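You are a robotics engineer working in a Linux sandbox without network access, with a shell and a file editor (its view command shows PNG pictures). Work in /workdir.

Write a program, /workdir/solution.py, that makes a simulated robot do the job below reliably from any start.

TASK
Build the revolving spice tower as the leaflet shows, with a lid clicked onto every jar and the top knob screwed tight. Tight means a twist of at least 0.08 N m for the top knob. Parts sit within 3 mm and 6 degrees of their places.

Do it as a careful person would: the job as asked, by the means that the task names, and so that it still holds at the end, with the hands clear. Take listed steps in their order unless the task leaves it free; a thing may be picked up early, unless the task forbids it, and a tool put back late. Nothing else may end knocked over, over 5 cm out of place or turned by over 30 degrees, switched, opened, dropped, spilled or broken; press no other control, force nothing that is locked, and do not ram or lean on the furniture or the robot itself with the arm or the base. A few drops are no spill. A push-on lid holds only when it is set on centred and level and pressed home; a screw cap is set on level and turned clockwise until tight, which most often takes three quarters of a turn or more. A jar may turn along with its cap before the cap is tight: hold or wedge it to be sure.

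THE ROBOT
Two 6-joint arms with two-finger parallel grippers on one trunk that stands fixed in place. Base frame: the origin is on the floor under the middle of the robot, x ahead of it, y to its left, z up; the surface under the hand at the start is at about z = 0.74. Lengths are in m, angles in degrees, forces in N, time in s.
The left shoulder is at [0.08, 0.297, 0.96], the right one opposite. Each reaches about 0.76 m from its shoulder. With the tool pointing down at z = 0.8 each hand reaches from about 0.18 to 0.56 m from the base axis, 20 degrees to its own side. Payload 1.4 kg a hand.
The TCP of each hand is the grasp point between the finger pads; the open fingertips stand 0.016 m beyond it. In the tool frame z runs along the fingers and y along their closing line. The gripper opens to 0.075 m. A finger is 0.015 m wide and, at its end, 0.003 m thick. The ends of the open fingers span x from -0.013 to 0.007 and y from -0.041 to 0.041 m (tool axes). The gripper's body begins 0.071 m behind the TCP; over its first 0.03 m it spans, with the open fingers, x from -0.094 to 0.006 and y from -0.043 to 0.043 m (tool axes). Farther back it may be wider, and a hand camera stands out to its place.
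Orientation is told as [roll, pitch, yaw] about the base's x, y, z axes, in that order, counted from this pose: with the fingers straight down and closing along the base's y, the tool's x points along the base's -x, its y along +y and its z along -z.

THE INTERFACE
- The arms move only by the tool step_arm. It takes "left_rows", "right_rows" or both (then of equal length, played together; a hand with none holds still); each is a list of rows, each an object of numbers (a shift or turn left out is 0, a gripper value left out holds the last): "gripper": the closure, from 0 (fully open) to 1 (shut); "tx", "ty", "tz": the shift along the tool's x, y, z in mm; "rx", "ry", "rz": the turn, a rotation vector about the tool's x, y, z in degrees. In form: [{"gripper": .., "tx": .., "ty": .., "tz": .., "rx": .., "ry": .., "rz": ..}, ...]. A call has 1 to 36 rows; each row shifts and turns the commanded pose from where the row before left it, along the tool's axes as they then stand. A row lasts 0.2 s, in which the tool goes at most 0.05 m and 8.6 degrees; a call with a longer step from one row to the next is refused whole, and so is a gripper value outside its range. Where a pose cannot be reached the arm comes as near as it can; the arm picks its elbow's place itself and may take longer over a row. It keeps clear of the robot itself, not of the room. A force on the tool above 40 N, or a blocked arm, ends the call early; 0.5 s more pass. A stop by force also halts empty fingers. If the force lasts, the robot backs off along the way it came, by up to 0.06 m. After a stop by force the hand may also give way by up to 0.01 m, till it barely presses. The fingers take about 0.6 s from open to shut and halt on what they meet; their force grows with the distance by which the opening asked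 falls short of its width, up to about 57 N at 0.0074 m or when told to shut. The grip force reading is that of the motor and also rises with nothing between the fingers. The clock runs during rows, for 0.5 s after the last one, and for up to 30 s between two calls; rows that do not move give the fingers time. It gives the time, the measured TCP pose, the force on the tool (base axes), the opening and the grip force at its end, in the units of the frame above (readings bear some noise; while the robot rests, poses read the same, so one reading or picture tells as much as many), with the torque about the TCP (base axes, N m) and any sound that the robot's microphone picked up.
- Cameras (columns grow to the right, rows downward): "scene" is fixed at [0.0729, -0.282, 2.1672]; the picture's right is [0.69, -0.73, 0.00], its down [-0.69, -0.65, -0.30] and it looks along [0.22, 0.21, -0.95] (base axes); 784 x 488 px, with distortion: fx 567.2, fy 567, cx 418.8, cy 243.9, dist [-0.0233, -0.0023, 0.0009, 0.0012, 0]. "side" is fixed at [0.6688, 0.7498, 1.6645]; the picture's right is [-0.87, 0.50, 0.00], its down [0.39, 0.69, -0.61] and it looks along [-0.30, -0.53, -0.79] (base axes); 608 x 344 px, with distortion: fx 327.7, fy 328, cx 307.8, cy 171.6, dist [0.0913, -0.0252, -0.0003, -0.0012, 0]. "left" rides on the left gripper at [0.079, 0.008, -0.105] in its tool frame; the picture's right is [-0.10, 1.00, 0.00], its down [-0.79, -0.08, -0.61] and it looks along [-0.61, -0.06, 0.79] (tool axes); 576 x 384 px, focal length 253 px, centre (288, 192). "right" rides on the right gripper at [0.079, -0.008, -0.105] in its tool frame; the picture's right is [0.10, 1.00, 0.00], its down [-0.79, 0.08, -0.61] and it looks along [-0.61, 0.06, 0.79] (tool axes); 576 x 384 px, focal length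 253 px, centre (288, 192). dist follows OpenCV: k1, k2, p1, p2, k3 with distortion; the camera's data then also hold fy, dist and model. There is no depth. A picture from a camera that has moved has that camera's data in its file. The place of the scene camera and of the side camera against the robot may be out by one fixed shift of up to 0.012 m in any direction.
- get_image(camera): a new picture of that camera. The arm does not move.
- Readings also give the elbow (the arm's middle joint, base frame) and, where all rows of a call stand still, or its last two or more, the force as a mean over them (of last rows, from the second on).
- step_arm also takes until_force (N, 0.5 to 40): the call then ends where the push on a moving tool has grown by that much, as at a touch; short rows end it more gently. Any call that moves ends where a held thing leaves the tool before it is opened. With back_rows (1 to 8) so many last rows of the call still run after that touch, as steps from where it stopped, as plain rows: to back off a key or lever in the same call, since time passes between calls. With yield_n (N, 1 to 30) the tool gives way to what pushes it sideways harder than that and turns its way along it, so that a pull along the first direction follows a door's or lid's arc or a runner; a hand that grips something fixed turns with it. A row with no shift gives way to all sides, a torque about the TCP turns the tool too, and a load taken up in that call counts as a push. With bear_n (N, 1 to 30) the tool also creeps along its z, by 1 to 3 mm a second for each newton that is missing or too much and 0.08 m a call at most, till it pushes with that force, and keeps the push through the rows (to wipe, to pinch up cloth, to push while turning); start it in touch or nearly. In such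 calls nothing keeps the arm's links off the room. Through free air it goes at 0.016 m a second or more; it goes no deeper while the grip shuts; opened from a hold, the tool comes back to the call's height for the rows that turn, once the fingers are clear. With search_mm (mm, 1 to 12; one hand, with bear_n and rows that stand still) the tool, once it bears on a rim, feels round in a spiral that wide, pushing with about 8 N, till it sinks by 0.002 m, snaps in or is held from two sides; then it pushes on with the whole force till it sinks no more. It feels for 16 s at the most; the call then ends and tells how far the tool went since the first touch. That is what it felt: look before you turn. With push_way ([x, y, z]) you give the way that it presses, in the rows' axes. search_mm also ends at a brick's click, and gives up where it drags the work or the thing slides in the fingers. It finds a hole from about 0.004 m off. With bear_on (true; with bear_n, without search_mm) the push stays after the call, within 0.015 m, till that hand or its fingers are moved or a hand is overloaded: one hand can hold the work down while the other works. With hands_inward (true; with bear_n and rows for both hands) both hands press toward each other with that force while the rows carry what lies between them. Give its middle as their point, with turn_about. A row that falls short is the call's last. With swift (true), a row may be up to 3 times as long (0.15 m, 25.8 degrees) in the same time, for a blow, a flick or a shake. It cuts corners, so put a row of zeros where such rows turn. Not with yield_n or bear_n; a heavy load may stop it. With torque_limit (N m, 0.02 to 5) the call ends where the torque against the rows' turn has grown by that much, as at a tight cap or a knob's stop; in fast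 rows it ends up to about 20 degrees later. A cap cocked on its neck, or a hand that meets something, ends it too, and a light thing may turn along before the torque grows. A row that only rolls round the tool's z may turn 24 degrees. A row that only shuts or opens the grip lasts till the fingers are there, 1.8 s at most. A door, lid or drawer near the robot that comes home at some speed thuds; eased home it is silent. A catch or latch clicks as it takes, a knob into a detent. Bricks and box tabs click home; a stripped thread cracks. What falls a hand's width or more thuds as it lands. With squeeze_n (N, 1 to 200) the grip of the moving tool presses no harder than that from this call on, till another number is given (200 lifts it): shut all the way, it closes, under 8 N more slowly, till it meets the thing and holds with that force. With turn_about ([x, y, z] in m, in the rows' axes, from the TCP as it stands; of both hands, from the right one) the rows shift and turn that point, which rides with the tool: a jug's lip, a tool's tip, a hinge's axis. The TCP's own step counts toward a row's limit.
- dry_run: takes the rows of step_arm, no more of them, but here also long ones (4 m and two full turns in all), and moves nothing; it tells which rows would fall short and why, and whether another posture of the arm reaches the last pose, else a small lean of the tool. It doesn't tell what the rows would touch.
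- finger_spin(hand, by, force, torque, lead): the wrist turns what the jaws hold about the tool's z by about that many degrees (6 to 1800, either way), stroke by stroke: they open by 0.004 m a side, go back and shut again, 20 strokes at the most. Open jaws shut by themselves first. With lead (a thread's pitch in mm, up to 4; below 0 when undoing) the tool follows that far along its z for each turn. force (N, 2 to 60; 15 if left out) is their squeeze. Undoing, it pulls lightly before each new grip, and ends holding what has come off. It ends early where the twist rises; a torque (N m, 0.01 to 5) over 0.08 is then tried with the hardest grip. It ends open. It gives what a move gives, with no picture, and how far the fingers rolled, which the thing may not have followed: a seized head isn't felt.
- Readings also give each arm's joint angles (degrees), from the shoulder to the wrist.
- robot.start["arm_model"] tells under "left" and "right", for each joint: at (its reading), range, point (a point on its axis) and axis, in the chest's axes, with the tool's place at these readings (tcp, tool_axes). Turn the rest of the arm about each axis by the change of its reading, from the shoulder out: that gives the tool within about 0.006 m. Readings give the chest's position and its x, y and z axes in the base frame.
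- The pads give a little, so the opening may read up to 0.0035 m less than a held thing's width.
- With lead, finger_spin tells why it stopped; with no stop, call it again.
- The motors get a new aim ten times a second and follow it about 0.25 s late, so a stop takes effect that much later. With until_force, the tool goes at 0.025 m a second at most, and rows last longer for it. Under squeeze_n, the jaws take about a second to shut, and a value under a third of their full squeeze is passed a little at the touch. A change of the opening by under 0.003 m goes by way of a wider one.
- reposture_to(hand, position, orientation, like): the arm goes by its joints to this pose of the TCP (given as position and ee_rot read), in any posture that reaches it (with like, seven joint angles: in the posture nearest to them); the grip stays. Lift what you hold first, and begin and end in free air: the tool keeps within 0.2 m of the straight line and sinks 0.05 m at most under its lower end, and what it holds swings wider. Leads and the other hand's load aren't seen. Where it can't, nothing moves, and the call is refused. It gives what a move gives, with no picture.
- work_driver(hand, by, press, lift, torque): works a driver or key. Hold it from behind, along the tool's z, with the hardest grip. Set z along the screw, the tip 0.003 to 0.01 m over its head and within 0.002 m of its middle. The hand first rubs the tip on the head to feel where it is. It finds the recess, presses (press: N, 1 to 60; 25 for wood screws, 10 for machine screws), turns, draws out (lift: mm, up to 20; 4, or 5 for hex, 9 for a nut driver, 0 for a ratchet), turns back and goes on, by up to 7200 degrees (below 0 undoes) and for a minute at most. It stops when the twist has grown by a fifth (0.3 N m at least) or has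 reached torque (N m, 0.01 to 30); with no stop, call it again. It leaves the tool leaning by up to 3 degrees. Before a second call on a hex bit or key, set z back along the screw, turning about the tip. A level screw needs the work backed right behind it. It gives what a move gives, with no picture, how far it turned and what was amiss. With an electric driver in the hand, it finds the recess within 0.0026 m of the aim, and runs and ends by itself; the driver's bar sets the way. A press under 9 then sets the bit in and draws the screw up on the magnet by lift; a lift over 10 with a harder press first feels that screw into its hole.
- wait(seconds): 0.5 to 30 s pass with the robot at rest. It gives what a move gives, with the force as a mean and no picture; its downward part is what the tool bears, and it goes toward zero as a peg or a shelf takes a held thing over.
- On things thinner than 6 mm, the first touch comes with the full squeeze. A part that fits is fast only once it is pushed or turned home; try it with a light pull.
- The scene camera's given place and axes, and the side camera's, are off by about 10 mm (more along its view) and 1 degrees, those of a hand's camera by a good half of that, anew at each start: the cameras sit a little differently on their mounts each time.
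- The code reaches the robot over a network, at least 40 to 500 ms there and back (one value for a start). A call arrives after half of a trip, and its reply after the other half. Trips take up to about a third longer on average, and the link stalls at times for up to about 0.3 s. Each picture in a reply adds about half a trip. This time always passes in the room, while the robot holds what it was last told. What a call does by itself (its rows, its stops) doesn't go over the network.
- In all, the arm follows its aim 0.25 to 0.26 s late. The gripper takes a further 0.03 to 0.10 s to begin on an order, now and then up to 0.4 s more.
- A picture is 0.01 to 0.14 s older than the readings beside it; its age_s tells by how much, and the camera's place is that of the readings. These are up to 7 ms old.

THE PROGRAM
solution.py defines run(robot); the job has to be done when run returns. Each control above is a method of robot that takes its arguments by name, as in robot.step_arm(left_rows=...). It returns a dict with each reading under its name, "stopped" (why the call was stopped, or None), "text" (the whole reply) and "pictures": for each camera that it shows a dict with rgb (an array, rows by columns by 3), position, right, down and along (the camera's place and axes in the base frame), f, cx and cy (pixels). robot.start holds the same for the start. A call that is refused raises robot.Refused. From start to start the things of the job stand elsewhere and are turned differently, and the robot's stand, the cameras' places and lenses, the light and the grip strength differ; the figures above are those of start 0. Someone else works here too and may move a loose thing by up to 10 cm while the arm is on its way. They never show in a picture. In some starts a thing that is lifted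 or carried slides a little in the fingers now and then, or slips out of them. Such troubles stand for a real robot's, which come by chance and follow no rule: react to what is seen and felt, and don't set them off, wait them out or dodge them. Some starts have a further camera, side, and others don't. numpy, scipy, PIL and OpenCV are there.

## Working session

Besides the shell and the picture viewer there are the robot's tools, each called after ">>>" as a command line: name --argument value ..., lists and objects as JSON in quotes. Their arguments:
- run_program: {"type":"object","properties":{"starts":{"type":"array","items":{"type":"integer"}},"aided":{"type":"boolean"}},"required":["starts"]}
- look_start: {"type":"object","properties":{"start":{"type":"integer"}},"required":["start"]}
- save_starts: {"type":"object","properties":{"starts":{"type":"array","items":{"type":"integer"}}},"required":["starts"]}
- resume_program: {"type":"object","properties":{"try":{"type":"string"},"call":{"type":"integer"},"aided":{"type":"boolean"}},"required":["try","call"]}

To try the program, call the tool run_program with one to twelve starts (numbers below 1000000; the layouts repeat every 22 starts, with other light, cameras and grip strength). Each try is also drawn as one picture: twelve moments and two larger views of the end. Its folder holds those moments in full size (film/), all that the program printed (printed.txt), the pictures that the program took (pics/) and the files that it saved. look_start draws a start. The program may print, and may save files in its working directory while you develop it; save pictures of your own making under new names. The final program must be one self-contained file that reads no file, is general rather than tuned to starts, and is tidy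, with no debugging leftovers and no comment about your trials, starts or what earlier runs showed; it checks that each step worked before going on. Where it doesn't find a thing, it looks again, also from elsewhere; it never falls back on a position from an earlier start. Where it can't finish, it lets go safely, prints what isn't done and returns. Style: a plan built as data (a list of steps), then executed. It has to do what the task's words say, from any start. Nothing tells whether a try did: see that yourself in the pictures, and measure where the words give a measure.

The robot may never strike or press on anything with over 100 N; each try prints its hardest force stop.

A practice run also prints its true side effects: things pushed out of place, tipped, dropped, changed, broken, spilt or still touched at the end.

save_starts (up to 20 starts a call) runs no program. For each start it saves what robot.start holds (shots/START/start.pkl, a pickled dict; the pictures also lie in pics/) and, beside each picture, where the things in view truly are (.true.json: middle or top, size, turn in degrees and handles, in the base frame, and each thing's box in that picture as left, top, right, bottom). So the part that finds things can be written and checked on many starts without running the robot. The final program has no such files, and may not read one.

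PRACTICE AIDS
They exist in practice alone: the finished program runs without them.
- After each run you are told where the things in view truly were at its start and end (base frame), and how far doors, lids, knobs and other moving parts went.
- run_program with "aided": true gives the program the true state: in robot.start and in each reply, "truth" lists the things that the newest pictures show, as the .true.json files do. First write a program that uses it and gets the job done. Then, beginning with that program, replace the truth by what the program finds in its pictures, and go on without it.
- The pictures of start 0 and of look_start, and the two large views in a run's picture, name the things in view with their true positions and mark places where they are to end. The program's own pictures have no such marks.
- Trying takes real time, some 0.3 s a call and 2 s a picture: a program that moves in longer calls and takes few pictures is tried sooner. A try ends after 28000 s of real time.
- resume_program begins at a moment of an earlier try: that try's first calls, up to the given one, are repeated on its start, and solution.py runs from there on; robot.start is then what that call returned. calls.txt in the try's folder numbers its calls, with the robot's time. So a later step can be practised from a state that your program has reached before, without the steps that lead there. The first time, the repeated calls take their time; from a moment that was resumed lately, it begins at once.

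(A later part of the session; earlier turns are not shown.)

```bash
cd /workdir; cat src/handling.py; cat src/grasps.py
```

```text
# ---------------------------------------------------------------- taking parts up and putting them down

WEIGHTS = {LARGE_CAROUSEL: 0.7, SMALL_CAROUSEL: 0.6, LARGE_JAR: 0.4, SMALL_JAR: 0.3}


def pick(bench, part, reach):
    """Takes a part up, after a look that it is still there."""
    arm, expected = reach.arm, part.T
    bench.go(arm, arm.joints(reach.above))
    arm.fingers(reach.gap)
    bench.see_loose(arm, part)
    T = part.T @ inverse(expected) @ reach.T
    arm.descend(T, (0.003, 0.002))
    if LEAN(T) > 56: SNAP(bench.look(arm), [part], 'far')
    arm.hold = inverse(arm.T) @ part.T
    arm.hold[1, 3] = (inverse(T) @ part.T)[1, 3]
    arm.fingers(0)
    arm.held, arm.width = part, reach.grasp.width
    DEBUG("grip", arm.gap * 1e3, arm.width * 1e3)
    if not holds(arm):
        SNAP(bench.look(arm), [part], 'missed')
        arm.mishaps.append(T)
        arm.fingers(reach.gap)
        arm.glide(reach.above)
        lose(bench, arm)
        raise Trouble(f"the fingers missed the {part.shape.name}")
    arm.lag.carry(WEIGHTS.get(part.shape, 0.1))
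    arm.glide(reach.above)
    bench.see_held(arm)


def holds(arm):
    return -0.0055 < arm.gap - arm.width < 0.004


def lose(bench, arm):
    bench.forget(arm.held)
    arm.held = None
    arm.lag.carry(0)


def let_go(reach):
    """Opens the fingers without a jerk and draws them off upward."""
    arm = reach.arm
    arm.held.T, arm.held = arm.T @ arm.hold, None
    arm.lag.carry(0)
    with contextlib.suppress(Trouble):
        arm.bear()
    arm.fingers(reach.gap)
    arm.glide(shifted(arm.T, np.minimum((reach.above - reach.T)[:3, 3], 0.058)), 0.01)


def present_grasp(arm):
    return [Grasp(headed(inverse(arm.hold)), arm.width)]


def put_down(bench, reach):
    """Rests the held part on the bench."""
    arm, part = reach.arm, reach.arm.held
    bench.go(arm, arm.joints(reach.above))
    bench.see_held(arm)
    T = reach.place @ present_grasp(arm)[0].T
    arm.descend(shifted(T, UP * 0.004), (0.005, 0.004))
    arm.feel(arm.T, shifted(T, -UP * 0.0015), 0.002)
    let_go(reach)
    shift = (part.middle - Part(part.shape, reach.place).middle) * (1, 1, 0)
    spin = upright(inverse(reach.place) @ part.T)[:3, :3]
    part.T = shifted(reach.place @ pose(spin), shift)
    bench.see_loose(arm, part)


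def resting_poses(bench, part, lying):
    """Poses in which a part may wait on the bench: standing and, if asked, on its side."""
    spots, shape = bench.free_spots(part, 14), part.shape
    poses = [pose(None, spot) for spot in spots]
    if lying:
        turns = [rot_z(angle) @ rot_y(math.pi / 2) for angle in np.radians(np.arange(0, 360, 30))]
        poses += [pose(R, spot + UP * shape.radius - R[:, 2] * shape.height / 2) for spot in spots[:8] for R in turns]
    return poses


def put_aside(bench, arm):
    """Rests the held part wherever that is easiest."""
    part = arm.held
    for lying in (False, True):
        if reach := easiest([Stop(arm, bench.space(part), place, present_grasp(arm), straight_up(part.shape))
                             for place in resting_poses(bench, part, lying)]):
            return put_down(bench, reach)
    raise Trouble(f"there is no place to put the {part.shape.name} down")


def berth(tower, arm, part, way, options, may_turn):
    """The seat on the tower that is next for a part, as the carousel will stand by then, and the stop there."""
    seat, turn = tower.nearest_seat(part.shape, arm)
    foot = tower.foot.T @ pose(rot_z(turn * may_turn))
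    space = Space(tower.bench.site, [other for other in tower.bench.loose() if other is not part]
                  + [Part(other.shape, foot @ other.seat) for other in tower.built()])
    flat = np.array([[grasp.T[2, 2] > -0.58] for grasp in options])
    extra = 0 if part.shape in ROD_SEATS else 3 * SPIN_ANGLES ** 2 + 1.0 * bool(turn * may_turn) + 4 * flat
    return seat, Stop(arm, space, foot @ seat, options, way, extra)


def plan_carries(tower, part, T, way, with_rests):
    bench, options = tower.bench, grasps(part.shape)
    space, up = bench.space(part), straight_up(part.shape)
    by_pocket = np.array([abs(grasp.T[0, 3]) > 0.03 for grasp in options])
    off_pocket = np.where(np.outer(by_pocket, np.abs(np.sin(2 * SPIN_ANGLES)) > 0.01), np.inf, 0)
    overhang = np.array([[apply(grasp.T, PAD)[2] - part.shape.height / 2] for grasp in options]) * math.hypot(*T[:2, 2])
    places = resting_poses(bench, part, part.axis[2] < 0.7) if with_rests else []
    stops = [[Stop(arm, space, T, options, up, off_pocket + (overhang / 0.012) ** 2),
              *(Stop(arm, space, place, options, up, 1.0 - place[2, 2]) for place in places),
              berth(tower, arm, part, way, options, True)[1]] for arm in bench.arms.values()]
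    return cheapest_carries(list(zip(*stops)))


def fetch(tower, shape, way):
    """Gets a part into a hand that can build it in, putting it down in between where one grasp will not do."""
    bench = tower.bench
    for _ in range(12):
        if (bench.traces and bench.missing()) or not bench.loose(shape):
            bench.search()
        if not bench.loose(shape):
            raise Trouble(f"a {shape.name} is not to be seen")
        for part in bench.loose(shape):
            bench.site.settle(part)
        for with_rests in (False, True):
            plans = [(*plan, part, T) for part in bench.loose(shape) for T in part.readings()
                     if (plan := plan_carries(tower, part, T, way, with_rests))]
            if plans and min(plan[0] for plan in plans) < 7.5:
                break
        if not plans:
            draw_near(bench, bench.loose(shape)[0])
            continue
        cost, carries, part, part.T = min(plans, key=lambda plan: plan[0] + 0.5 * (plan[1][0][0].arm is not bench.out))
        DEBUG("plan", shape.name, part.place, part.axis, cost, [(a.arm.hand, LEAN(a.grasp.T), LEAN(a.T), LEAN(b.T)) for a, b in carries])
        take, put = carries[0]
        if len(carries) > 1:
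            pick(bench, part, take)
            put_down(bench, put)
        elif turn := tower.nearest_seat(shape, take.arm)[1]:
            tower.revolve(turn)
        else:
            pick(bench, part, take)
            return take.arm
    raise Trouble(f"no {shape.name} can be brought into a hand")


def touch(bench, part, stops):
    """Brings the shut fingers down at the easiest of these stops on a part."""
    if (reach := easiest(stops)) is None:
        raise Trouble(f"the {part.shape.name} is out of reach")
    DEBUG("touch", part.shape.name, reach.arm.hand, np.degrees(reach.arm.joints(reach.T)).round(), (apply(reach.T, (0, 0, .016)) - part.top) @ rot_z(bearing(reach.arm.hand, part.place)) * 1e3, math.degrees(math.acos(-reach.T[2, 2])), (reach.poses[1] - reach.T)[:3, 3] * 1e3)
    bench.go(reach.arm, reach.arm.joints(reach.above))
    reach.arm.fingers(0)
    reach.arm.descend(shifted(reach.T, UP * 0.002), (0.003, 0.003))
    return reach


def shoves(bench, part):
    """The stops for strokes that bring a part before a shoulder and nearer to it, without running into anything."""
    arm, options, radius = bench.arms["left" if part.place[1] > 0 else "right"], hooks(part.shape), part.shape.radius
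    space, mat, still = bench.space(part), bench.site.mat, np.eye(4)

    def remoteness(places):
        return np.linalg.norm((places - shoulder(arm.hand)) * (1, 1.5, 0), axis=-1)

    for length in (0.02, 0.035, 0.05, 0.065):
        stroke = pose(None, (-length, 0, 0))
        ends = part.middle + (SPINS @ stroke)[:, :3, 3]
        free = np.array([space.room(np.array([[*end, radius]])) > 0 for end in ends])
        free &= (mat.depth(ends) < 0.002 - radius) | (mat.depth(part.middle) > -0.8 * radius)
        gain = (remoteness(part.middle) - remoteness(ends)) * free
        yield Stop(arm, space, pose(None, part.top), options, [(0, still), (0, stroke), (UP * 0.03, stroke), (UP * 0.03, still)],
                   np.where(gain > 0.002, -3 * np.log(gain.clip(MM)), np.inf))


def draw_near(bench, part):
    """Shoves a lid that lies too far off toward the robot; it has to be looked for afterwards."""
    reach = touch(bench, part, list(shoves(bench, part)))
    arm, (start, end, clear, _) = reach.arm, reach.poses
    arm.mishaps.append(start)
    bench.forget(part)
    TRUTH(bench, "lid", near=part.place)
    arm.follow([arm.joints(start)] * 3, down=2)
    DEBUG("hooked", (apply(arm.T, (0, 0, .016)) - part.top) @ rot_z(bearing(arm.hand, part.place)) * 1e3, bench.link.reply[arm.hand + "_force"])
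    SNAP(bench.look(arm), [part], "drag")
    arm.follow(arm.line(start, end, 0.003), down=2)
    DEBUG("hooked", (apply(arm.T, (0, 0, .016)) - part.top) @ rot_z(bearing(arm.hand, part.place)) * 1e3, bench.link.reply[arm.hand + "_force"])
    SNAP(bench.look(arm), [part], "drag")
    arm.bear()
    arm.glide(clear)
    TRUTH(bench, "lid", near=part.place)

# ---------------------------------------------------------------- choosing grasps

FINGER_END = MM * np.array([(6, 0, 16), (-5, 0, 16), (-9, 0, 12)])
HAND_CORNERS = MM * np.array([(89, 0, -121, 11), (-94, 43, -64, 0), (-94, -43, -64, 0), (6, 43, -64, 0), (6, -43, -64, 0)])
SPIN_ANGLES = np.radians(np.arange(-180, 180, 7.5))
SPINS = np.array([pose(rot_z(angle)) for angle in SPIN_ANGLES])

# Where the pads may go on each part: how far off its axis, the height of the fingers' lowest point (below zero:
# counted from the top, with the part upside down) and the width, all in mm, and what speaks against it.
GRIPS = {
    LARGE_CAROUSEL: [(46, 5.5, 51.4, 0), (0, 17, 24, 1)],
    SMALL_CAROUSEL: [(0, 34, 24, 0), (0, 45, 24, 0.5)],
    LARGE_JAR: [(0, 22, 44, 0), (0, 33, 44, 0.5), (0, 39, 44, 2), (0, 47.5, 40, 3), (0, -22, 44, 0)],
    SMALL_JAR: [(0, 18, 36, 0), (0, 26, 36, 0.5), (0, 31, 36, 2), (0, 38.5, 32, 3), (0, -16, 36, 0)],
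    LARGE_LID: [(0, 2.2, 46, 0), (4, 2.2, 46, 3), (0, -2.2, 46, 0)],
    SMALL_LID: [(0, 2.2, 38, 0), (4, 2.2, 38, 3), (0, -2.2, 38, 0)],
    SPACER: [(0, 20, 22, 0), (0, 30, 22, 0), (0, 36, 22, 0.3), (0, 42, 22, 1.5), (2, 20, 22, 2)],
    KNOB: [(0, 11, 32, 0), (0, 16, 32, 1), (0, -2.2, 32, 0)],
}


# A way to hold a part: T is the tool's pose in the part's frame.
Grasp = collections.namedtuple("Grasp", "T width cost", defaults=[0.0, 0.0])


def headed(T):
    """A tool pose in a part's frame, spun about the part's axis till the fingers head along x."""
    return pose(level_axes(T).T) @ T


@functools.cache
def grasps(shape):
    found, part = [], Part(shape, np.eye(4))
    for (off, lowest, width, cost), lean in itertools.product(GRIPS[shape], np.radians(np.arange(-88, 89, 4))):
        R = tool_pose((0, 0, 0), 0, lean)[:3, :3]
        T = pose(R, (-off * MM - (R @ PAD)[0], 0, abs(lowest) * MM - (FINGER_END @ R[2]).min()))
        if lowest < 0:
            T = shape.flip @ T
        balls = moved_balls(T, hand_balls("left", (width + 10) * MM))
        if (distance_to(part, balls[:, :3]) - balls[:, 3]).min() > 0.001:
            found.append(Grasp(headed(T), width * MM, cost + abs(lean) / 2))
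    return found


@functools.cache
def touches():
    """The ways to set the shut fingertips on a point, as grasps of nothing."""
    corners = np.vstack([FINGER_END + (0, side, 0) for side in (-0.003, 0.003)])
    turns = [rot_y(math.pi - lean) @ rot_z(roll) for lean, roll in np.radians(grid([*range(0, 60, 5), *range(60, 73, 2)], range(-90, 91, 15)))]
    return [Grasp(pose(R, -R @ corners[corners @ R[2] < (corners @ R[2]).min() + 0.0003].mean(0))) for R in turns]


def hooks(shape):
    """The ways to dip the shut fingers just behind the edge of a part's top, on the side that x points to."""
    found = []
    for tip, heading in itertools.product(touches(), np.radians(np.arange(-90, 91, 15))):
        T = pose(rot_z(heading), -UP * 0.003) @ tip.T
        balls = moved_balls(T, hand_balls("left", 0))
        x, y, _, radius = min(balls[:2 * len(FINGER_BALLS)], key=lambda b: (b[2] > b[3], b[0] - b[3]))
        found.append(Grasp(shifted(T, (shape.radius + radius + 0.002 - x, -y, 0))))
    return found


def strain(arm, poses, reserve):
    """How awkward tool poses are: a swung or rolled wrist, a straight elbow, joints near their ends, mishaps."""
    values = arm.calibration.values
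    q = joint_angles(arm.hand, inverse(arm.calibration.seat(*values)) @ poses)
    left = np.minimum(spare(q - reserve), spare(q - values[:6]))
    cost = ((q[..., 4] - math.pi / 2) ** 2 + 0.3 * q[..., 5] ** 2 + ramp(q[..., 2], 1.3, 0.4) ** 2
            + 2 * (ramp(left, 0.35, 0) ** 2).sum(-1))
    for T in arm.mishaps:
        cost = cost + 2 * np.exp(-(((poses - T)[..., :3, :] / (0.3, 0.3, 0.3, 0.04)) ** 2).sum((-1, -2)))
    lowest = poses[..., 2, 3] + (poses[..., 2, :3] @ HAND_CORNERS[:, :3].T - HAND_CORNERS[:, 3]).min(-1)
    return np.where((left.min(-1) > JOINT_MARGIN) & (lowest > TABLE_Z), cost, np.inf)


class Reach:
    """How an arm gets to a part's place: the tool's poses, from T there to the one above, and the opening."""

    def __init__(self, stop, grasp, spin, gap):
        self.arm, self.grasp, self.gap = stop.arm, grasp, gap
        self.place = stop.place @ spin
        self.poses = stop.tool_poses(spin, grasp.T)
        self.T, self.above = self.poses[0], self.poses[-1]


class Stop:
    """A pose in which a part is taken up or put down, and how easily an arm gets there.

    costs has a row for each grasp and a column for each spin of it about the part's axis. way lists the
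    part's poses from there on out, each as a shift and a change in the part's own frame.
    """

    def __init__(self, arm, space, place, options, way, extra=0.0):
        self.arm, self.space, self.place, self.grasps, self.way, self.gaps = arm, space, place, options, way, {}
        poses = self.tool_poses(SPINS, np.array([grasp.T for grasp in options])[:, None])
        askew, gripping = np.abs(poses[0, ..., 2, 1]), options[0].width > 0
        self.costs = strain(arm, poses, ELBOW_RESERVE * gripping).max(0) + 12 * askew ** 2 + extra
        self.costs[(askew > 0.5) & gripping] = np.inf

    def tool_poses(self, spin, grasp):
        return np.array([shifted(self.place, shift) @ spin @ change @ grasp for shift, change in self.way])

    def room(self, poses, gap):
        balls, room = hand_balls(self.arm.hand, gap), 0.012
        for start, end in zip(poses, poses[1:]):
            twist = difference(end, start)
            for share in np.linspace(0, 1, 2 + int(np.linalg.norm(twist[:3]) / 0.025)):
                q = self.arm.calibration.joints(nudged(start, share * twist))
                if q is None or self.space.headroom(body := self.space.body(self.arm, q, balls)) < 0.0005:
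                    return 0
                room = min(self.space.room(body, room), 0.0012 + room_from_chest(self.arm.hand, q, balls) / 3)
                if room < 0.0018:
                    return 0
        return room

    def confirm(self, row):
        """Checks a grasp's easiest spins for room till one stays the easiest; tells if nothing changed."""
        before, grasp, costs = len(self.gaps), self.grasps[row], self.costs[row]
        while np.isfinite(costs.min()) and (row, column := costs.argmin()) not in self.gaps:
            poses, choices = self.tool_poses(SPINS[column], grasp.T), [(np.inf, 0)]
            for play, cost in ((0.01, 0.4), (0.018, 0)):
                gap = min(grasp.width + play, FULL_GAP)
                if not (room := self.room(poses, gap)):
                    break
                choices.append((cost + 2 * ramp(room, 0.012, 0) ** 2, gap))
            cost, self.gaps[row, column] = min(choices)
            costs[column] += cost
        return len(self.gaps) == before

    def reach(self, row=0):
        self.confirm(row)
        column = self.costs[row].argmin()
        if np.isinf(self.costs[row, column]):
            return None
        return Reach(self, self.grasps[row], SPINS[column], self.gaps[row, column])


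def straight_up(shape):
    return [(0, np.eye(4)), (UP * (0.03 + shape.height / 2), np.eye(4))]


def easiest(stops):
    """The reach that costs least at any of these stops, or None."""
    while stops:
        stop = min(stops, key=lambda stop: stop.costs.min())
        if stop.confirm(row := stop.costs.min(1).argmin()):
            return stop.reach(row)
    return None


def cheapest_carries(stops):
    """The cost and the (take, put) reaches that bring a part from the first place to the last, or None.

    stops has a row for each place and a column for each arm; the part may rest at the places between.
    """
    options = stops[0][0].grasps
    fees = np.tile([1.2 + grasp.cost / 2 for grasp in options], len(stops[0]))
    while True:
        links = np.array([np.concatenate([stop.costs.min(1) for stop in row]) for row in stops]) + fees
        graph = np.zeros((sum(links.shape),) * 2)
        graph[:len(stops), len(stops):] = np.where(np.isinf(links), 0, links)
        costs, onward = dijkstra(graph, directed=False, indices=len(stops) - 1, return_predecessors=True)
        if np.isinf(costs[0]):
            return None
        visits, place = [], 0
        while (hold := onward[place]) >= 0:
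            arm, row = divmod(hold - len(stops), len(options))
            visits += [(stops[place][arm], row), (stops[place := onward[hold]][arm], row)]
        if all([stop.confirm(row) for stop, row in visits]):
            reaches = [stop.reach(row) for stop, row in visits]
            return costs[0], list(zip(reaches[::2], reaches[1::2]))


def viewpoint(arm, space, target, turn=0.0, height=0.23):
    """Joint angles from which the hand's camera looks down at a place as steeply as it can, or None."""
    balls = hand_balls(arm.hand, FULL_GAP)
    for lean in np.radians(np.arange(-5, 61, 5)):
        for share in (1, 0.5, 0):
            T = tool_pose((0, 0, target[2] + height), bearing(arm.hand, target) + share * turn, lean)
            camera = T @ arm.calibration.mount
            ray = camera[:3, :3] @ (0, -0.4, 1)
            T = shifted(T, target - camera[:3, 3] - ray * (target[2] - camera[2, 3]) / ray[2])
            q = arm.calibration.joints(T, 2 * JOINT_MARGIN)
            if q is not None and q[2] > math.radians(42) and space.clearance(arm, q, balls) > 0.025:
                return q
    return None
```

```bash
cd /workdir; cat src/arm.py src/bench.py
```

```text
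# ---------------------------------------------------------------- moving an arm

FRICTION = np.radians([0.24, 0.32, 0.32, 0.31, 0.37, 0.28])
FRICTION_BY_LOAD = np.radians([0, 0.048, 0.035, 0.03, 0.03, 0])


class Trouble(Exception):
    """A step did not go as it should."""


class Link:
    """The robot, its latest readings, and what it has heard since the list was last emptied."""

    def __init__(self, robot):
        self.robot, self.reply, self.sounds = robot, robot.start, []

    def ask(self, control, **arguments):
        try:
            reply = getattr(self.robot, control)(**arguments)
        except self.robot.Refused as refusal:
            raise Trouble(f"the robot refused a move: {refusal}") from None
        if reply.get("heard"):
            self.sounds.append(str(reply["heard"]))
        return reply

    def call(self, control, **arguments):
        self.reply = self.ask(control, **arguments)
        return self.reply

    def picture(self, camera):
        return self.ask("get_image", camera=camera)["pictures"][camera]

    @property
    def clicked(self):
        return any(word in sound for word in ("snap", "click") for sound in self.sounds)


class Lag:
    """How far an arm's joints rest short of their aim, learnt from its moves by a Kalman filter.

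    The values are a factor on each joint's friction, a steady offset for each joint, and the load in N.
    """

    DRIFT = np.r_[[0.01] * 6, [0.0005] * 6, 0]

    def __init__(self, hand):
        self.hand = hand
        self.values = np.r_[np.ones(6), np.zeros(7)]
        self.cover = np.diag(np.r_[[0.2] * 6, [0.002] * 6, 0] ** 2)

    def terms(self, q, way):
        friction = FRICTION + FRICTION_BY_LOAD * np.abs(gravity(self.hand, q))
        return np.c_[np.diag(way * friction), np.eye(6), jacobian(self.hand, q)[2] / STIFFNESS]

    def at(self, q, way):
        return self.terms(q, way) @ self.values

    def carry(self, weight):
        self.cover[-1, :] = self.cover[:, -1] = 0
        self.values[-1], self.cover[-1, -1] = weight, (0.5 * weight) ** 2

    def learn(self, q, way, lag, telling):
        self.cover += np.diag(self.DRIFT ** 2)
        for terms, seen in zip(self.terms(q, way)[telling], lag[telling]):
            miss = seen - terms @ self.values
            gain = self.cover @ terms / (terms @ self.cover @ terms + 0.002 ** 2 + miss ** 2 / 4)
            self.values += gain * miss
            self.cover -= np.outer(gain, terms @ self.cover)


class Arm:
    """An arm, steered by the angles that its motors aim at; the aim leads each joint by its lag."""

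    def __init__(self, link, hand):
        self.link, self.hand, self.gains = link, hand, 1
        self.command = read_pose(link.reply, hand)
        self.calibration = Calibration(hand, inverse(self.command) @ View(hand, link.reply["pictures"][hand]).T)
        self.aim, self.way, self.lag = self.q, np.zeros(6), Lag(hand)
        self.held = self.hold = self.width = None
        self.mishaps = []

    @property
    def q(self):
        return read_joints(self.link.reply, self.hand)

    @property
    def gap(self):
        return self.link.reply[self.hand + "_finger_gap"]

    @property
    def T(self):
        q = self.q
        return self.calibration.tool(q, STIFFNESS * (self.aim - q))

    def joints(self, T):
        q = self.calibration.joints(T, -0.02)
        if q is None:
            raise Trouble("a pose is out of reach")
        return q

    def synchronise(self, lift=0.0):
        """Makes the robot's aim a known one, at the start and after a stopped move."""
        aim = solve_joints(self.hand, shifted(chain(self.hand, self.q)[0], UP * lift), -0.1)
        self.aim, self.way = self.q if aim is None else aim, np.zeros(6)
        T = chain(self.hand, self.aim)[0]
        turn = Rotation.from_matrix(T[:3, :3] @ rot_y(math.pi)).as_euler("xyz", degrees=True)
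        try:
            self.link.call("reposture_to", hand=self.hand, position=T[:3, 3].tolist(), orientation=turn.tolist(),
                           like=np.insert(np.degrees(self.aim), 2, 0).tolist())
        except Trouble:
            self.aim = self.q
        self.command = chain(self.hand, self.aim)[0]

    def play(self, aims):
        """Runs through these aims, a row to each, or more where the step is too long for one."""
        rows = []
        for aim in aims:
            for between in np.linspace(self.aim, aim, 2 + int(row_share(self.hand, self.aim, aim) / 0.9))[1:]:
                step = inverse(self.command) @ chain(self.hand, between)[0]
                values = np.r_[step[:3, 3] / MM, np.degrees(rotvec(step[:3, :3]))].round(1)
                rows.append(dict(zip(("tx", "ty", "tz", "rx", "ry", "rz"), values.tolist())))
                self.command = self.command @ pose(rot(np.radians(values[3:])), values[:3] * MM)
            self.aim = aim
        for first in range(0, len(rows), 36):
            reply = self.link.call("step_arm", **{self.hand + "_rows": rows[first:first + 36]})
            if reply["stopped"] or "out of reach" in reply["text"]:
                DEBUG("TEXT", [l for l in reply["text"].split("\n") if "out of reach" in l], np.degrees(self.q))
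                self.mishaps.append(self.calibration.tool(self.aim))
                self.synchronise(0.003)
                raise Trouble(f"the {self.hand} arm was stopped: {reply['stopped'] or 'out of reach'}")

    def fingers(self, gap, squeeze=200):
        rows = [{"gripper": float(np.clip(1 - gap / FULL_GAP, 0, 1))}]
        if self.link.call("step_arm", squeeze_n=squeeze, **{self.hand + "_rows": rows})["stopped"]:
            self.synchronise()

    def follow(self, path, press=0.0, down=0.0):
        """Leads the joints along a path; press is added to their aims, and the tool bears down by so many N."""
        aims, turning = [], self.q
        for q in [*path, path[-1]]:
            moving = np.abs(q - turning) > 0.001
            self.way = np.where(moving, np.sign(q - turning), self.way)
            turning = np.where(moving, q, turning)
            aims.append(q + self.lag.at(q, self.way) + press - down * jacobian(self.hand, q)[2] / STIFFNESS)
        self.play(aims)

    def fly(self, path):
        """Follows a path through free air, and learns from where the joints come to rest."""
        before = self.q
        self.follow(path)
        q = self.q
        self.lag.learn(q, self.way, self.aim - q, (q - before) * self.way > 0.005)
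        LAG(self, before)

    def travel(self, corners, pace=0.8):
        """Goes through these joint angles, easing in and out of each leg."""
        path = []
        for a, b in zip([self.q, *corners], corners):
            count = math.ceil(1.25 * row_share(self.hand, a, b, 6) / pace) + 1
            time = np.linspace(0, 1, count + 1)[1:]
            path += list(a + np.outer(0.55 * time + 0.45 * (1 - np.cos(np.pi * time)) / 2, b - a))
        self.fly(path)

    def line(self, start, end, step):
        """Joint angles along the straight way between two tool poses."""
        twist = difference(end, start)
        count = math.ceil(max(np.linalg.norm(twist[:3]), 0.08 * np.linalg.norm(twist[3:]), 1e-6) / step)
        return [self.joints(nudged(start, twist * k / count)) for k in range(1, count + 1)]

    def glide(self, T, step=0.008):
        self.fly(self.line(self.T, T, step))

    def descend(self, T, tolerance, point=PAD, tries=4):
        """Comes down onto T, anew till this point of the tool is within tolerance (level, upward) of its place."""
        log = []
        for _ in range(tries):
            if apply(self.T, point)[2] < apply(T, point)[2] + 0.008:
                self.glide(shifted(T, UP * 0.014))
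            self.glide(T, np.clip(np.linalg.norm(difference(T, self.T)[:3]) / 6, 0.003, 0.007))
            miss = apply(self.T, point) - apply(T, point)
            log.append((miss @ level_axes(T) * 1e3).round(1).tolist())
            if np.linalg.norm(miss[:2]) < tolerance[0] and abs(miss[2]) < tolerance[1]:
                break
        DEBUG("descend", log)
        if np.linalg.norm(miss) > 0.009:
            self.mishaps.append(T)
            self.bear()
            raise Trouble(f"something is in the way of the {self.hand} hand")

    def feel(self, start, end, step, sway=0.0):
        """Goes from start to end in touch with something, circling by sway so that nothing sticks."""
        twist = difference(end, start)
        count = math.ceil(np.linalg.norm(twist[:3]) / step + 1e-6)
        poses = [shifted(nudged(start, twist * k / count), sway * (k < count) * rot_z(k * math.pi / 3)[0])
                 for k in range(1, count + 1)]
        self.follow([self.joints(T) for T in poses])

    def bear(self, press=0.0, rows=2):
        """Aims by press beyond where the joints are; with none, it takes the strain out of the arm."""
        self.way = np.zeros(6)
        self.play(np.linspace(self.aim, self.q + self.lag.at(self.q, self.way) + press, rows + 1)[1:])

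    def press(self, point, forces):
        """Bears down on a point, ever harder, till something clicks."""
        way = unit(-UP + 0.25 * self.T[:3, 2] * (1, 1, 0))
        for force in forces:
            if self.link.clicked or np.linalg.norm(apply(self.T, PAD) - point) > 0.02:
                break
            self.bear(self.pushing(point, way * force), 3)
            DEBUG("press", force, (apply(self.T, PAD) - point) @ level_axes(self.T) * 1e3, self.link.sounds)
        self.bear()

    def rates(self, point):
        """How a point that rides with the tool shifts and turns with each joint."""
        q = self.q
        J = jacobian(self.hand, q + self.calibration.values[:6])
        J[:3] += np.cross(J[3:].T, point - self.T[:3, 3]).T
        return J

    def pushing(self, point, force):
        """The press with which the hand bears on a point with this force."""
        return self.rates(point)[:3].T @ force / STIFFNESS

    def swinging(self, point, shift):
        """The turn of the soft wrist joints alone that moves a point by this shift, seen from above."""
        return np.r_[0, 0, 0, np.linalg.solve(self.rates(point)[:2, 3:5], shift[:2]), 0]

    def look(self):
        view = View(self.hand, self.link.picture(self.hand), self.gains)
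        view.q = self.q
        view.drive = STIFFNESS * (self.aim - view.q)
        view.T = self.T @ self.calibration.mount
        return view


def level_axes(T):
    """Ahead, to the left and up, as the columns of a matrix, for a tool whose fingers close about level."""
    return rot_z(math.atan2(-T[0, 1], T[1, 1]))


def row_share(hand, a, b, pieces=1):
    """How many of the longest rows the way between two sets of joint angles takes."""
    poses = [chain(hand, q)[0] for q in np.linspace(a, b, pieces + 1)]
    twists = np.array([difference(after, before) for before, after in zip(poses, poses[1:])])
    shift, turn = pieces * np.linalg.norm(twists.reshape(-1, 2, 3), axis=2).max(0)
    return max(shift / 0.05, turn / math.radians(8.6), np.abs(b - a).max() / math.radians(9))

# ---------------------------------------------------------------- the bench and what lies on it

# Places to look at: ahead of the mat's middle, to the arm's own side, and the turn of the view in degrees.
SURVEY = ((-0.18, 0.46, 20), (0.02, 0.48, -20), (0.2, 0.38, 10), (0.12, 0.18, -20),
          (-0.02, 0.25, 25), (-0.19, 0.27, -20), (-0.19, 0.06, 15), (0.02, 0.0, 0))
TOWER_ROOM = Shape("room for the tower", "brown", 0, [(0, 0, 130, 0, 0, 180)])
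FAINT = 0.36


def sight_axes(arm, ray, steepness=1.0):
    """Axes of which x and y cross a line of sight, y as the fingers close; a small steepness lays x flatter."""
    closing = arm.T[:3, 1]
    depth = unit(np.cross(np.cross(closing, ray) * (1, 1, steepness), closing))
    return np.c_[np.cross(closing, depth), closing, depth]


class Bench:
    """The two arms, and what they know of the things before them."""

    def __init__(self, robot):
        self.link = Link(robot)
        self.arms = {hand: Arm(self.link, hand) for hand in SIDE}
        self.parts, self.traces = [], []
        self.site = self.overhead = self.out = None

    def space(self, *without):
        return Space(self.site, [part for part in self.parts if part not in without])

    def loose(self, shape=None):
        held = [arm.held for arm in self.arms.values()]
        return [part for part in self.parts if part.seat is None and part not in held and shape in (None, part.shape)]

    @property
    def holder(self):
        return next((arm for arm in self.arms.values() if arm.held), None)

    def lack(self, shape):
        return shape.count - sum(part.shape is shape for part in self.parts)

    def missing(self):
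        return [shape for shape in SHAPES for _ in range(self.lack(shape))]

    def forget(self, part):
        """Gives a part up as lost, and notes where to look for it first."""
        DEBUG("FORGET", part.shape.name, part.place)
        self.parts.remove(part)
        self.traces.append(part.place)

    @staticmethod
    def rest(arm):
        side = SIDE[arm.hand]
        return solve_joints(arm.hand, tool_pose((0.12, 0.56 * side, 1.0), math.radians(75) * side, math.radians(10)))

    def go(self, arm, q, space=None):
        """Takes an arm, with what it holds, to these joint angles; the other one makes way first."""
        if self.out not in (None, arm):
            self.park()
        self.out = arm
        balls = hand_balls(arm.hand, arm.gap)
        if arm.held:
            balls = np.vstack([balls, moved_balls(arm.hold, part_balls(arm.held.shape))])
        arm.travel((space or self.space(arm.held)).route(arm, q, balls))

    def park(self, space=None):
        if self.out:
            self.go(self.out, self.rest(self.out), space)
            self.out.synchronise()
            self.out = None

    def look(self, arm):
        view = arm.look()
        arm.calibration.cover_hand(view, arm.gap + 0.008 * bool(arm.held))
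        if arm.held:
            arm.held.T = arm.T @ arm.hold
        return view

    def look_down(self):
        picture = self.link.picture("scene")
        view = View("scene", picture, wood_gains([np.float32(picture["rgb"])]))
        view.T = (self.overhead or view).T
        return view

    def tour(self, arm, space, sights):
        """The hand's views of these places, each given with the turn from which it is seen."""
        views = []
        for place, turn in sights:
            if (q := viewpoint(arm, space, place, math.radians(turn) * SIDE[arm.hand])) is not None:
                self.go(arm, q, space)
                views.append(arm.look())
        return views

    @staticmethod
    def round_trip(arm, mat):
        return [(apply(mat.T, (ahead, aside * SIDE[arm.hand], 0)), turn) for ahead, aside, turn in SURVEY]

    def survey(self):
        """Looks the bench over from both hands, calibrates the arms on what they see and finds the parts."""
        for arm in self.arms.values():
            arm.follow(np.linspace(arm.q, self.rest(arm), 20)[1:])
            arm.synchronise(0.02)
        overhead = self.look_down()
        mat = find_mat(overhead)
        if mat is None:
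            raise Trouble("the mat is not to be seen")
        space, views = Space(Site(overhead, mat), [Part(TOWER_ROOM, mat.T)]), [overhead]
        for arm in self.arms.values():
            own = self.tour(arm, space, self.round_trip(arm, mat))
            self.park(space)
            arm.gains = wood_gains([view.image for view in own])
            arm.calibration.fit_mount(own)
            for view in own:
                view.image *= arm.gains
                view.T = arm.calibration.tool(view.q, view.drive) @ arm.calibration.mount
                arm.calibration.cover_hand(view, FULL_GAP)
            views += own
        survey = Survey(views, {hand: arm.calibration for hand, arm in self.arms.items()}, mat)
        survey.begin(overhead)
        self.site, self.overhead = Site(overhead, mat), overhead
        for view in views:
            self.site.cover_leaflet(view)
        self.parts = find_parts(self.site, views, self.missing())
        S = survey.polish({part: self.site.slack(part) for part in self.parts}, (4, 3, 2.5))
        DEBUG("survey", len(views), len(self.parts), np.median(np.abs(np.concatenate([s.misses()[0] for s in S]))))

    def search(self, *doubted):
        """Looks for the missing parts, and for more of the doubted shapes: where they last were, or else all over."""
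        views, traces, self.traces = [], self.traces, []
        for arm in sorted(self.arms.values(), key=lambda arm: arm is not self.out):
            sights = [(np.r_[place[:2] + shift, MAT_Z], turn) for place in traces if place[1] * SIDE[arm.hand] > 0
                      for shift, turn in (((0.03, 0), 30), ((-0.07, 0), 0), ((0.03, 0), -30))]
            if sights or not traces:
                arm.fingers(FULL_GAP)
                for view in self.tour(arm, self.space(), sights or self.round_trip(arm, self.site.mat)):
                    arm.calibration.cover_hand(view, FULL_GAP)
                    views.append(view)
        self.park()
        views.append(self.look_down())
        for view in views:
            self.site.cover_leaflet(view)
        KEEP(self, views)
        for part in self.loose():
            near = [view for view in best_views(views, part.middle) if np.linalg.norm(view.eye - part.middle) < 0.45]
            if len(near) > 1 and match(part, near, self.parts, level_shifts(0.003, MM)).max() < FAINT:
                DEBUG("not confirmed", part.shape.name, part.place)
                self.parts.remove(part)
        found = find_parts(self.site, views, [*self.missing(), *doubted], self.parts)
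        self.parts += found
        DEBUG("search", len(views), [(p.shape.name, p.place.round(3).tolist(), p.axis.round(2).tolist()) for p in found], [s.name for s in self.missing()])

    def see_loose(self, arm, part):
        """Corrects a part's place by a close view, or gives the part up where the view does not show it."""
        view, expected = self.look(arm), part.T
        DUMP(self, "loose", view, part=self.parts.index(part))
        axes = sight_axes(arm, part.middle - view.eye, 0.15)
        line = np.arange(-7, 8) * MM
        slide_to_match(part, [view], self.parts, grid(line, line, [0]) @ axes.T)
        if len(part.shape.pockets) or abs(part.axis[2]) < 0.7:
            fit_pose(part, [view], self.parts, (0.001, 0.001, FIRM, FIRM, FIRM, 0.05))
        score = fit_pose(part, [view], self.parts, (0.002, 0.002, FIRM, FIRM, FIRM, FIRM), frame=pose(axes, part.place))
        DEBUG("hover", part.shape.name, score, (difference(part.T, expected)[:3] @ level_axes(arm.T) * 1e3).round(1))
        if score < 0.55: SNAP(view, [part], "hover")
        if score < FAINT:
            part.T = expected
            self.forget(part)
            raise Trouble(f"the {part.shape.name} is no longer where it was")

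    def see_held(self, arm):
        """Measures how the held part sits in the fingers; it may have slid or swung between them.

        In the hand's shade it has no telling colour or glints, and only a tall part's sides tell how far off it is.
        """
        view, part = self.look(arm), Part(copy.copy(arm.held.shape), arm.held.T)
        DUMP(self, "held", view)
        part.shape.painted, part.shape.glints, tall = 0, (), part.shape.height > 0.04
        axes, pads, others = sight_axes(arm, part.middle - view.eye), apply(arm.T, PAD), self.space(arm.held).parts
        slides, guesses = grid(np.arange(-14, 14.1, 0.7), [0], np.arange(-12, 13, 2)) * MM, []
        doubt = np.abs(slides) @ (8, 0, 10 if tall else 40) + 0.1 * (np.abs(slides[:, 0]) > 0.004)
        for swing in np.radians(np.arange(-60, 61, 3)):
            T = turned(part.T, pads, axes[:, 1] * swing)
            scores = match(Part(part.shape, T), [view], others, slides @ axes.T) - doubt
            guesses.append((scores.max() - 0.25 * bool(swing) - 0.12 * abs(swing), 0.02 if swing else 0.0015,
                            shifted(T, axes @ slides[scores.argmax()])))
        _, play, part.T = max(guesses, key=lambda guess: guess[0])
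        slack = (0.001, 0.0005, 0.001 if tall else 0.0001, 0.003, play, 0.003)
        score = fit_pose(part, [view], others, slack, frame=pose(axes, pads))
        DEBUG("held", score, (d := difference(part.T, arm.held.T).reshape(2, 3) @ level_axes(arm.T) * [[1e3], [57.3]]).ravel().round(1)[[0, 2, 4]], ERR(self, part, arm))
        if np.abs(d).max() > 3 or score < .4: SNAP(view, [part], "slid")
        arm.held.T, arm.hold = part.T, inverse(arm.T) @ part.T
        return view

    def free_spots(self, part, count):
        """Level places, well apart, where there is most room to put a part down."""
        mat, space = self.site.mat, self.space(part)
        spots = apply(mat.T, grid(np.arange(-0.27, 0.13, 0.02), np.arange(-0.5, 0.51, 0.02), [0]))
        spots[:, 2] = self.site.ground(spots)
        size = max(part.shape.radius, part.shape.height / 2)
        spots = spots[(np.abs(mat.depth(spots)) > size + 0.02) & (self.site.inside_table(spots) > size + 0.05)]
        room = np.min([np.linalg.norm((spots - middle)[:, :2], axis=1) - min(extent, 0.08)
                       for middle, extent in zip(space.middles, space.sizes)], 0) - size
        liking = np.minimum(room, 0.07) + 0.01 * (spots[:, 2] == MAT_Z) - 0.03 * np.hypot(spots[:, 0] - 0.4, spots[:, 1] / 2)
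        chosen = []
        for spot in spots[room > 0.012][np.argsort(-liking[room > 0.012])]:
            if len(chosen) < count and all(np.linalg.norm(spot - other) > 0.07 for other in chosen):
                chosen.append(spot)
        return chosen
```

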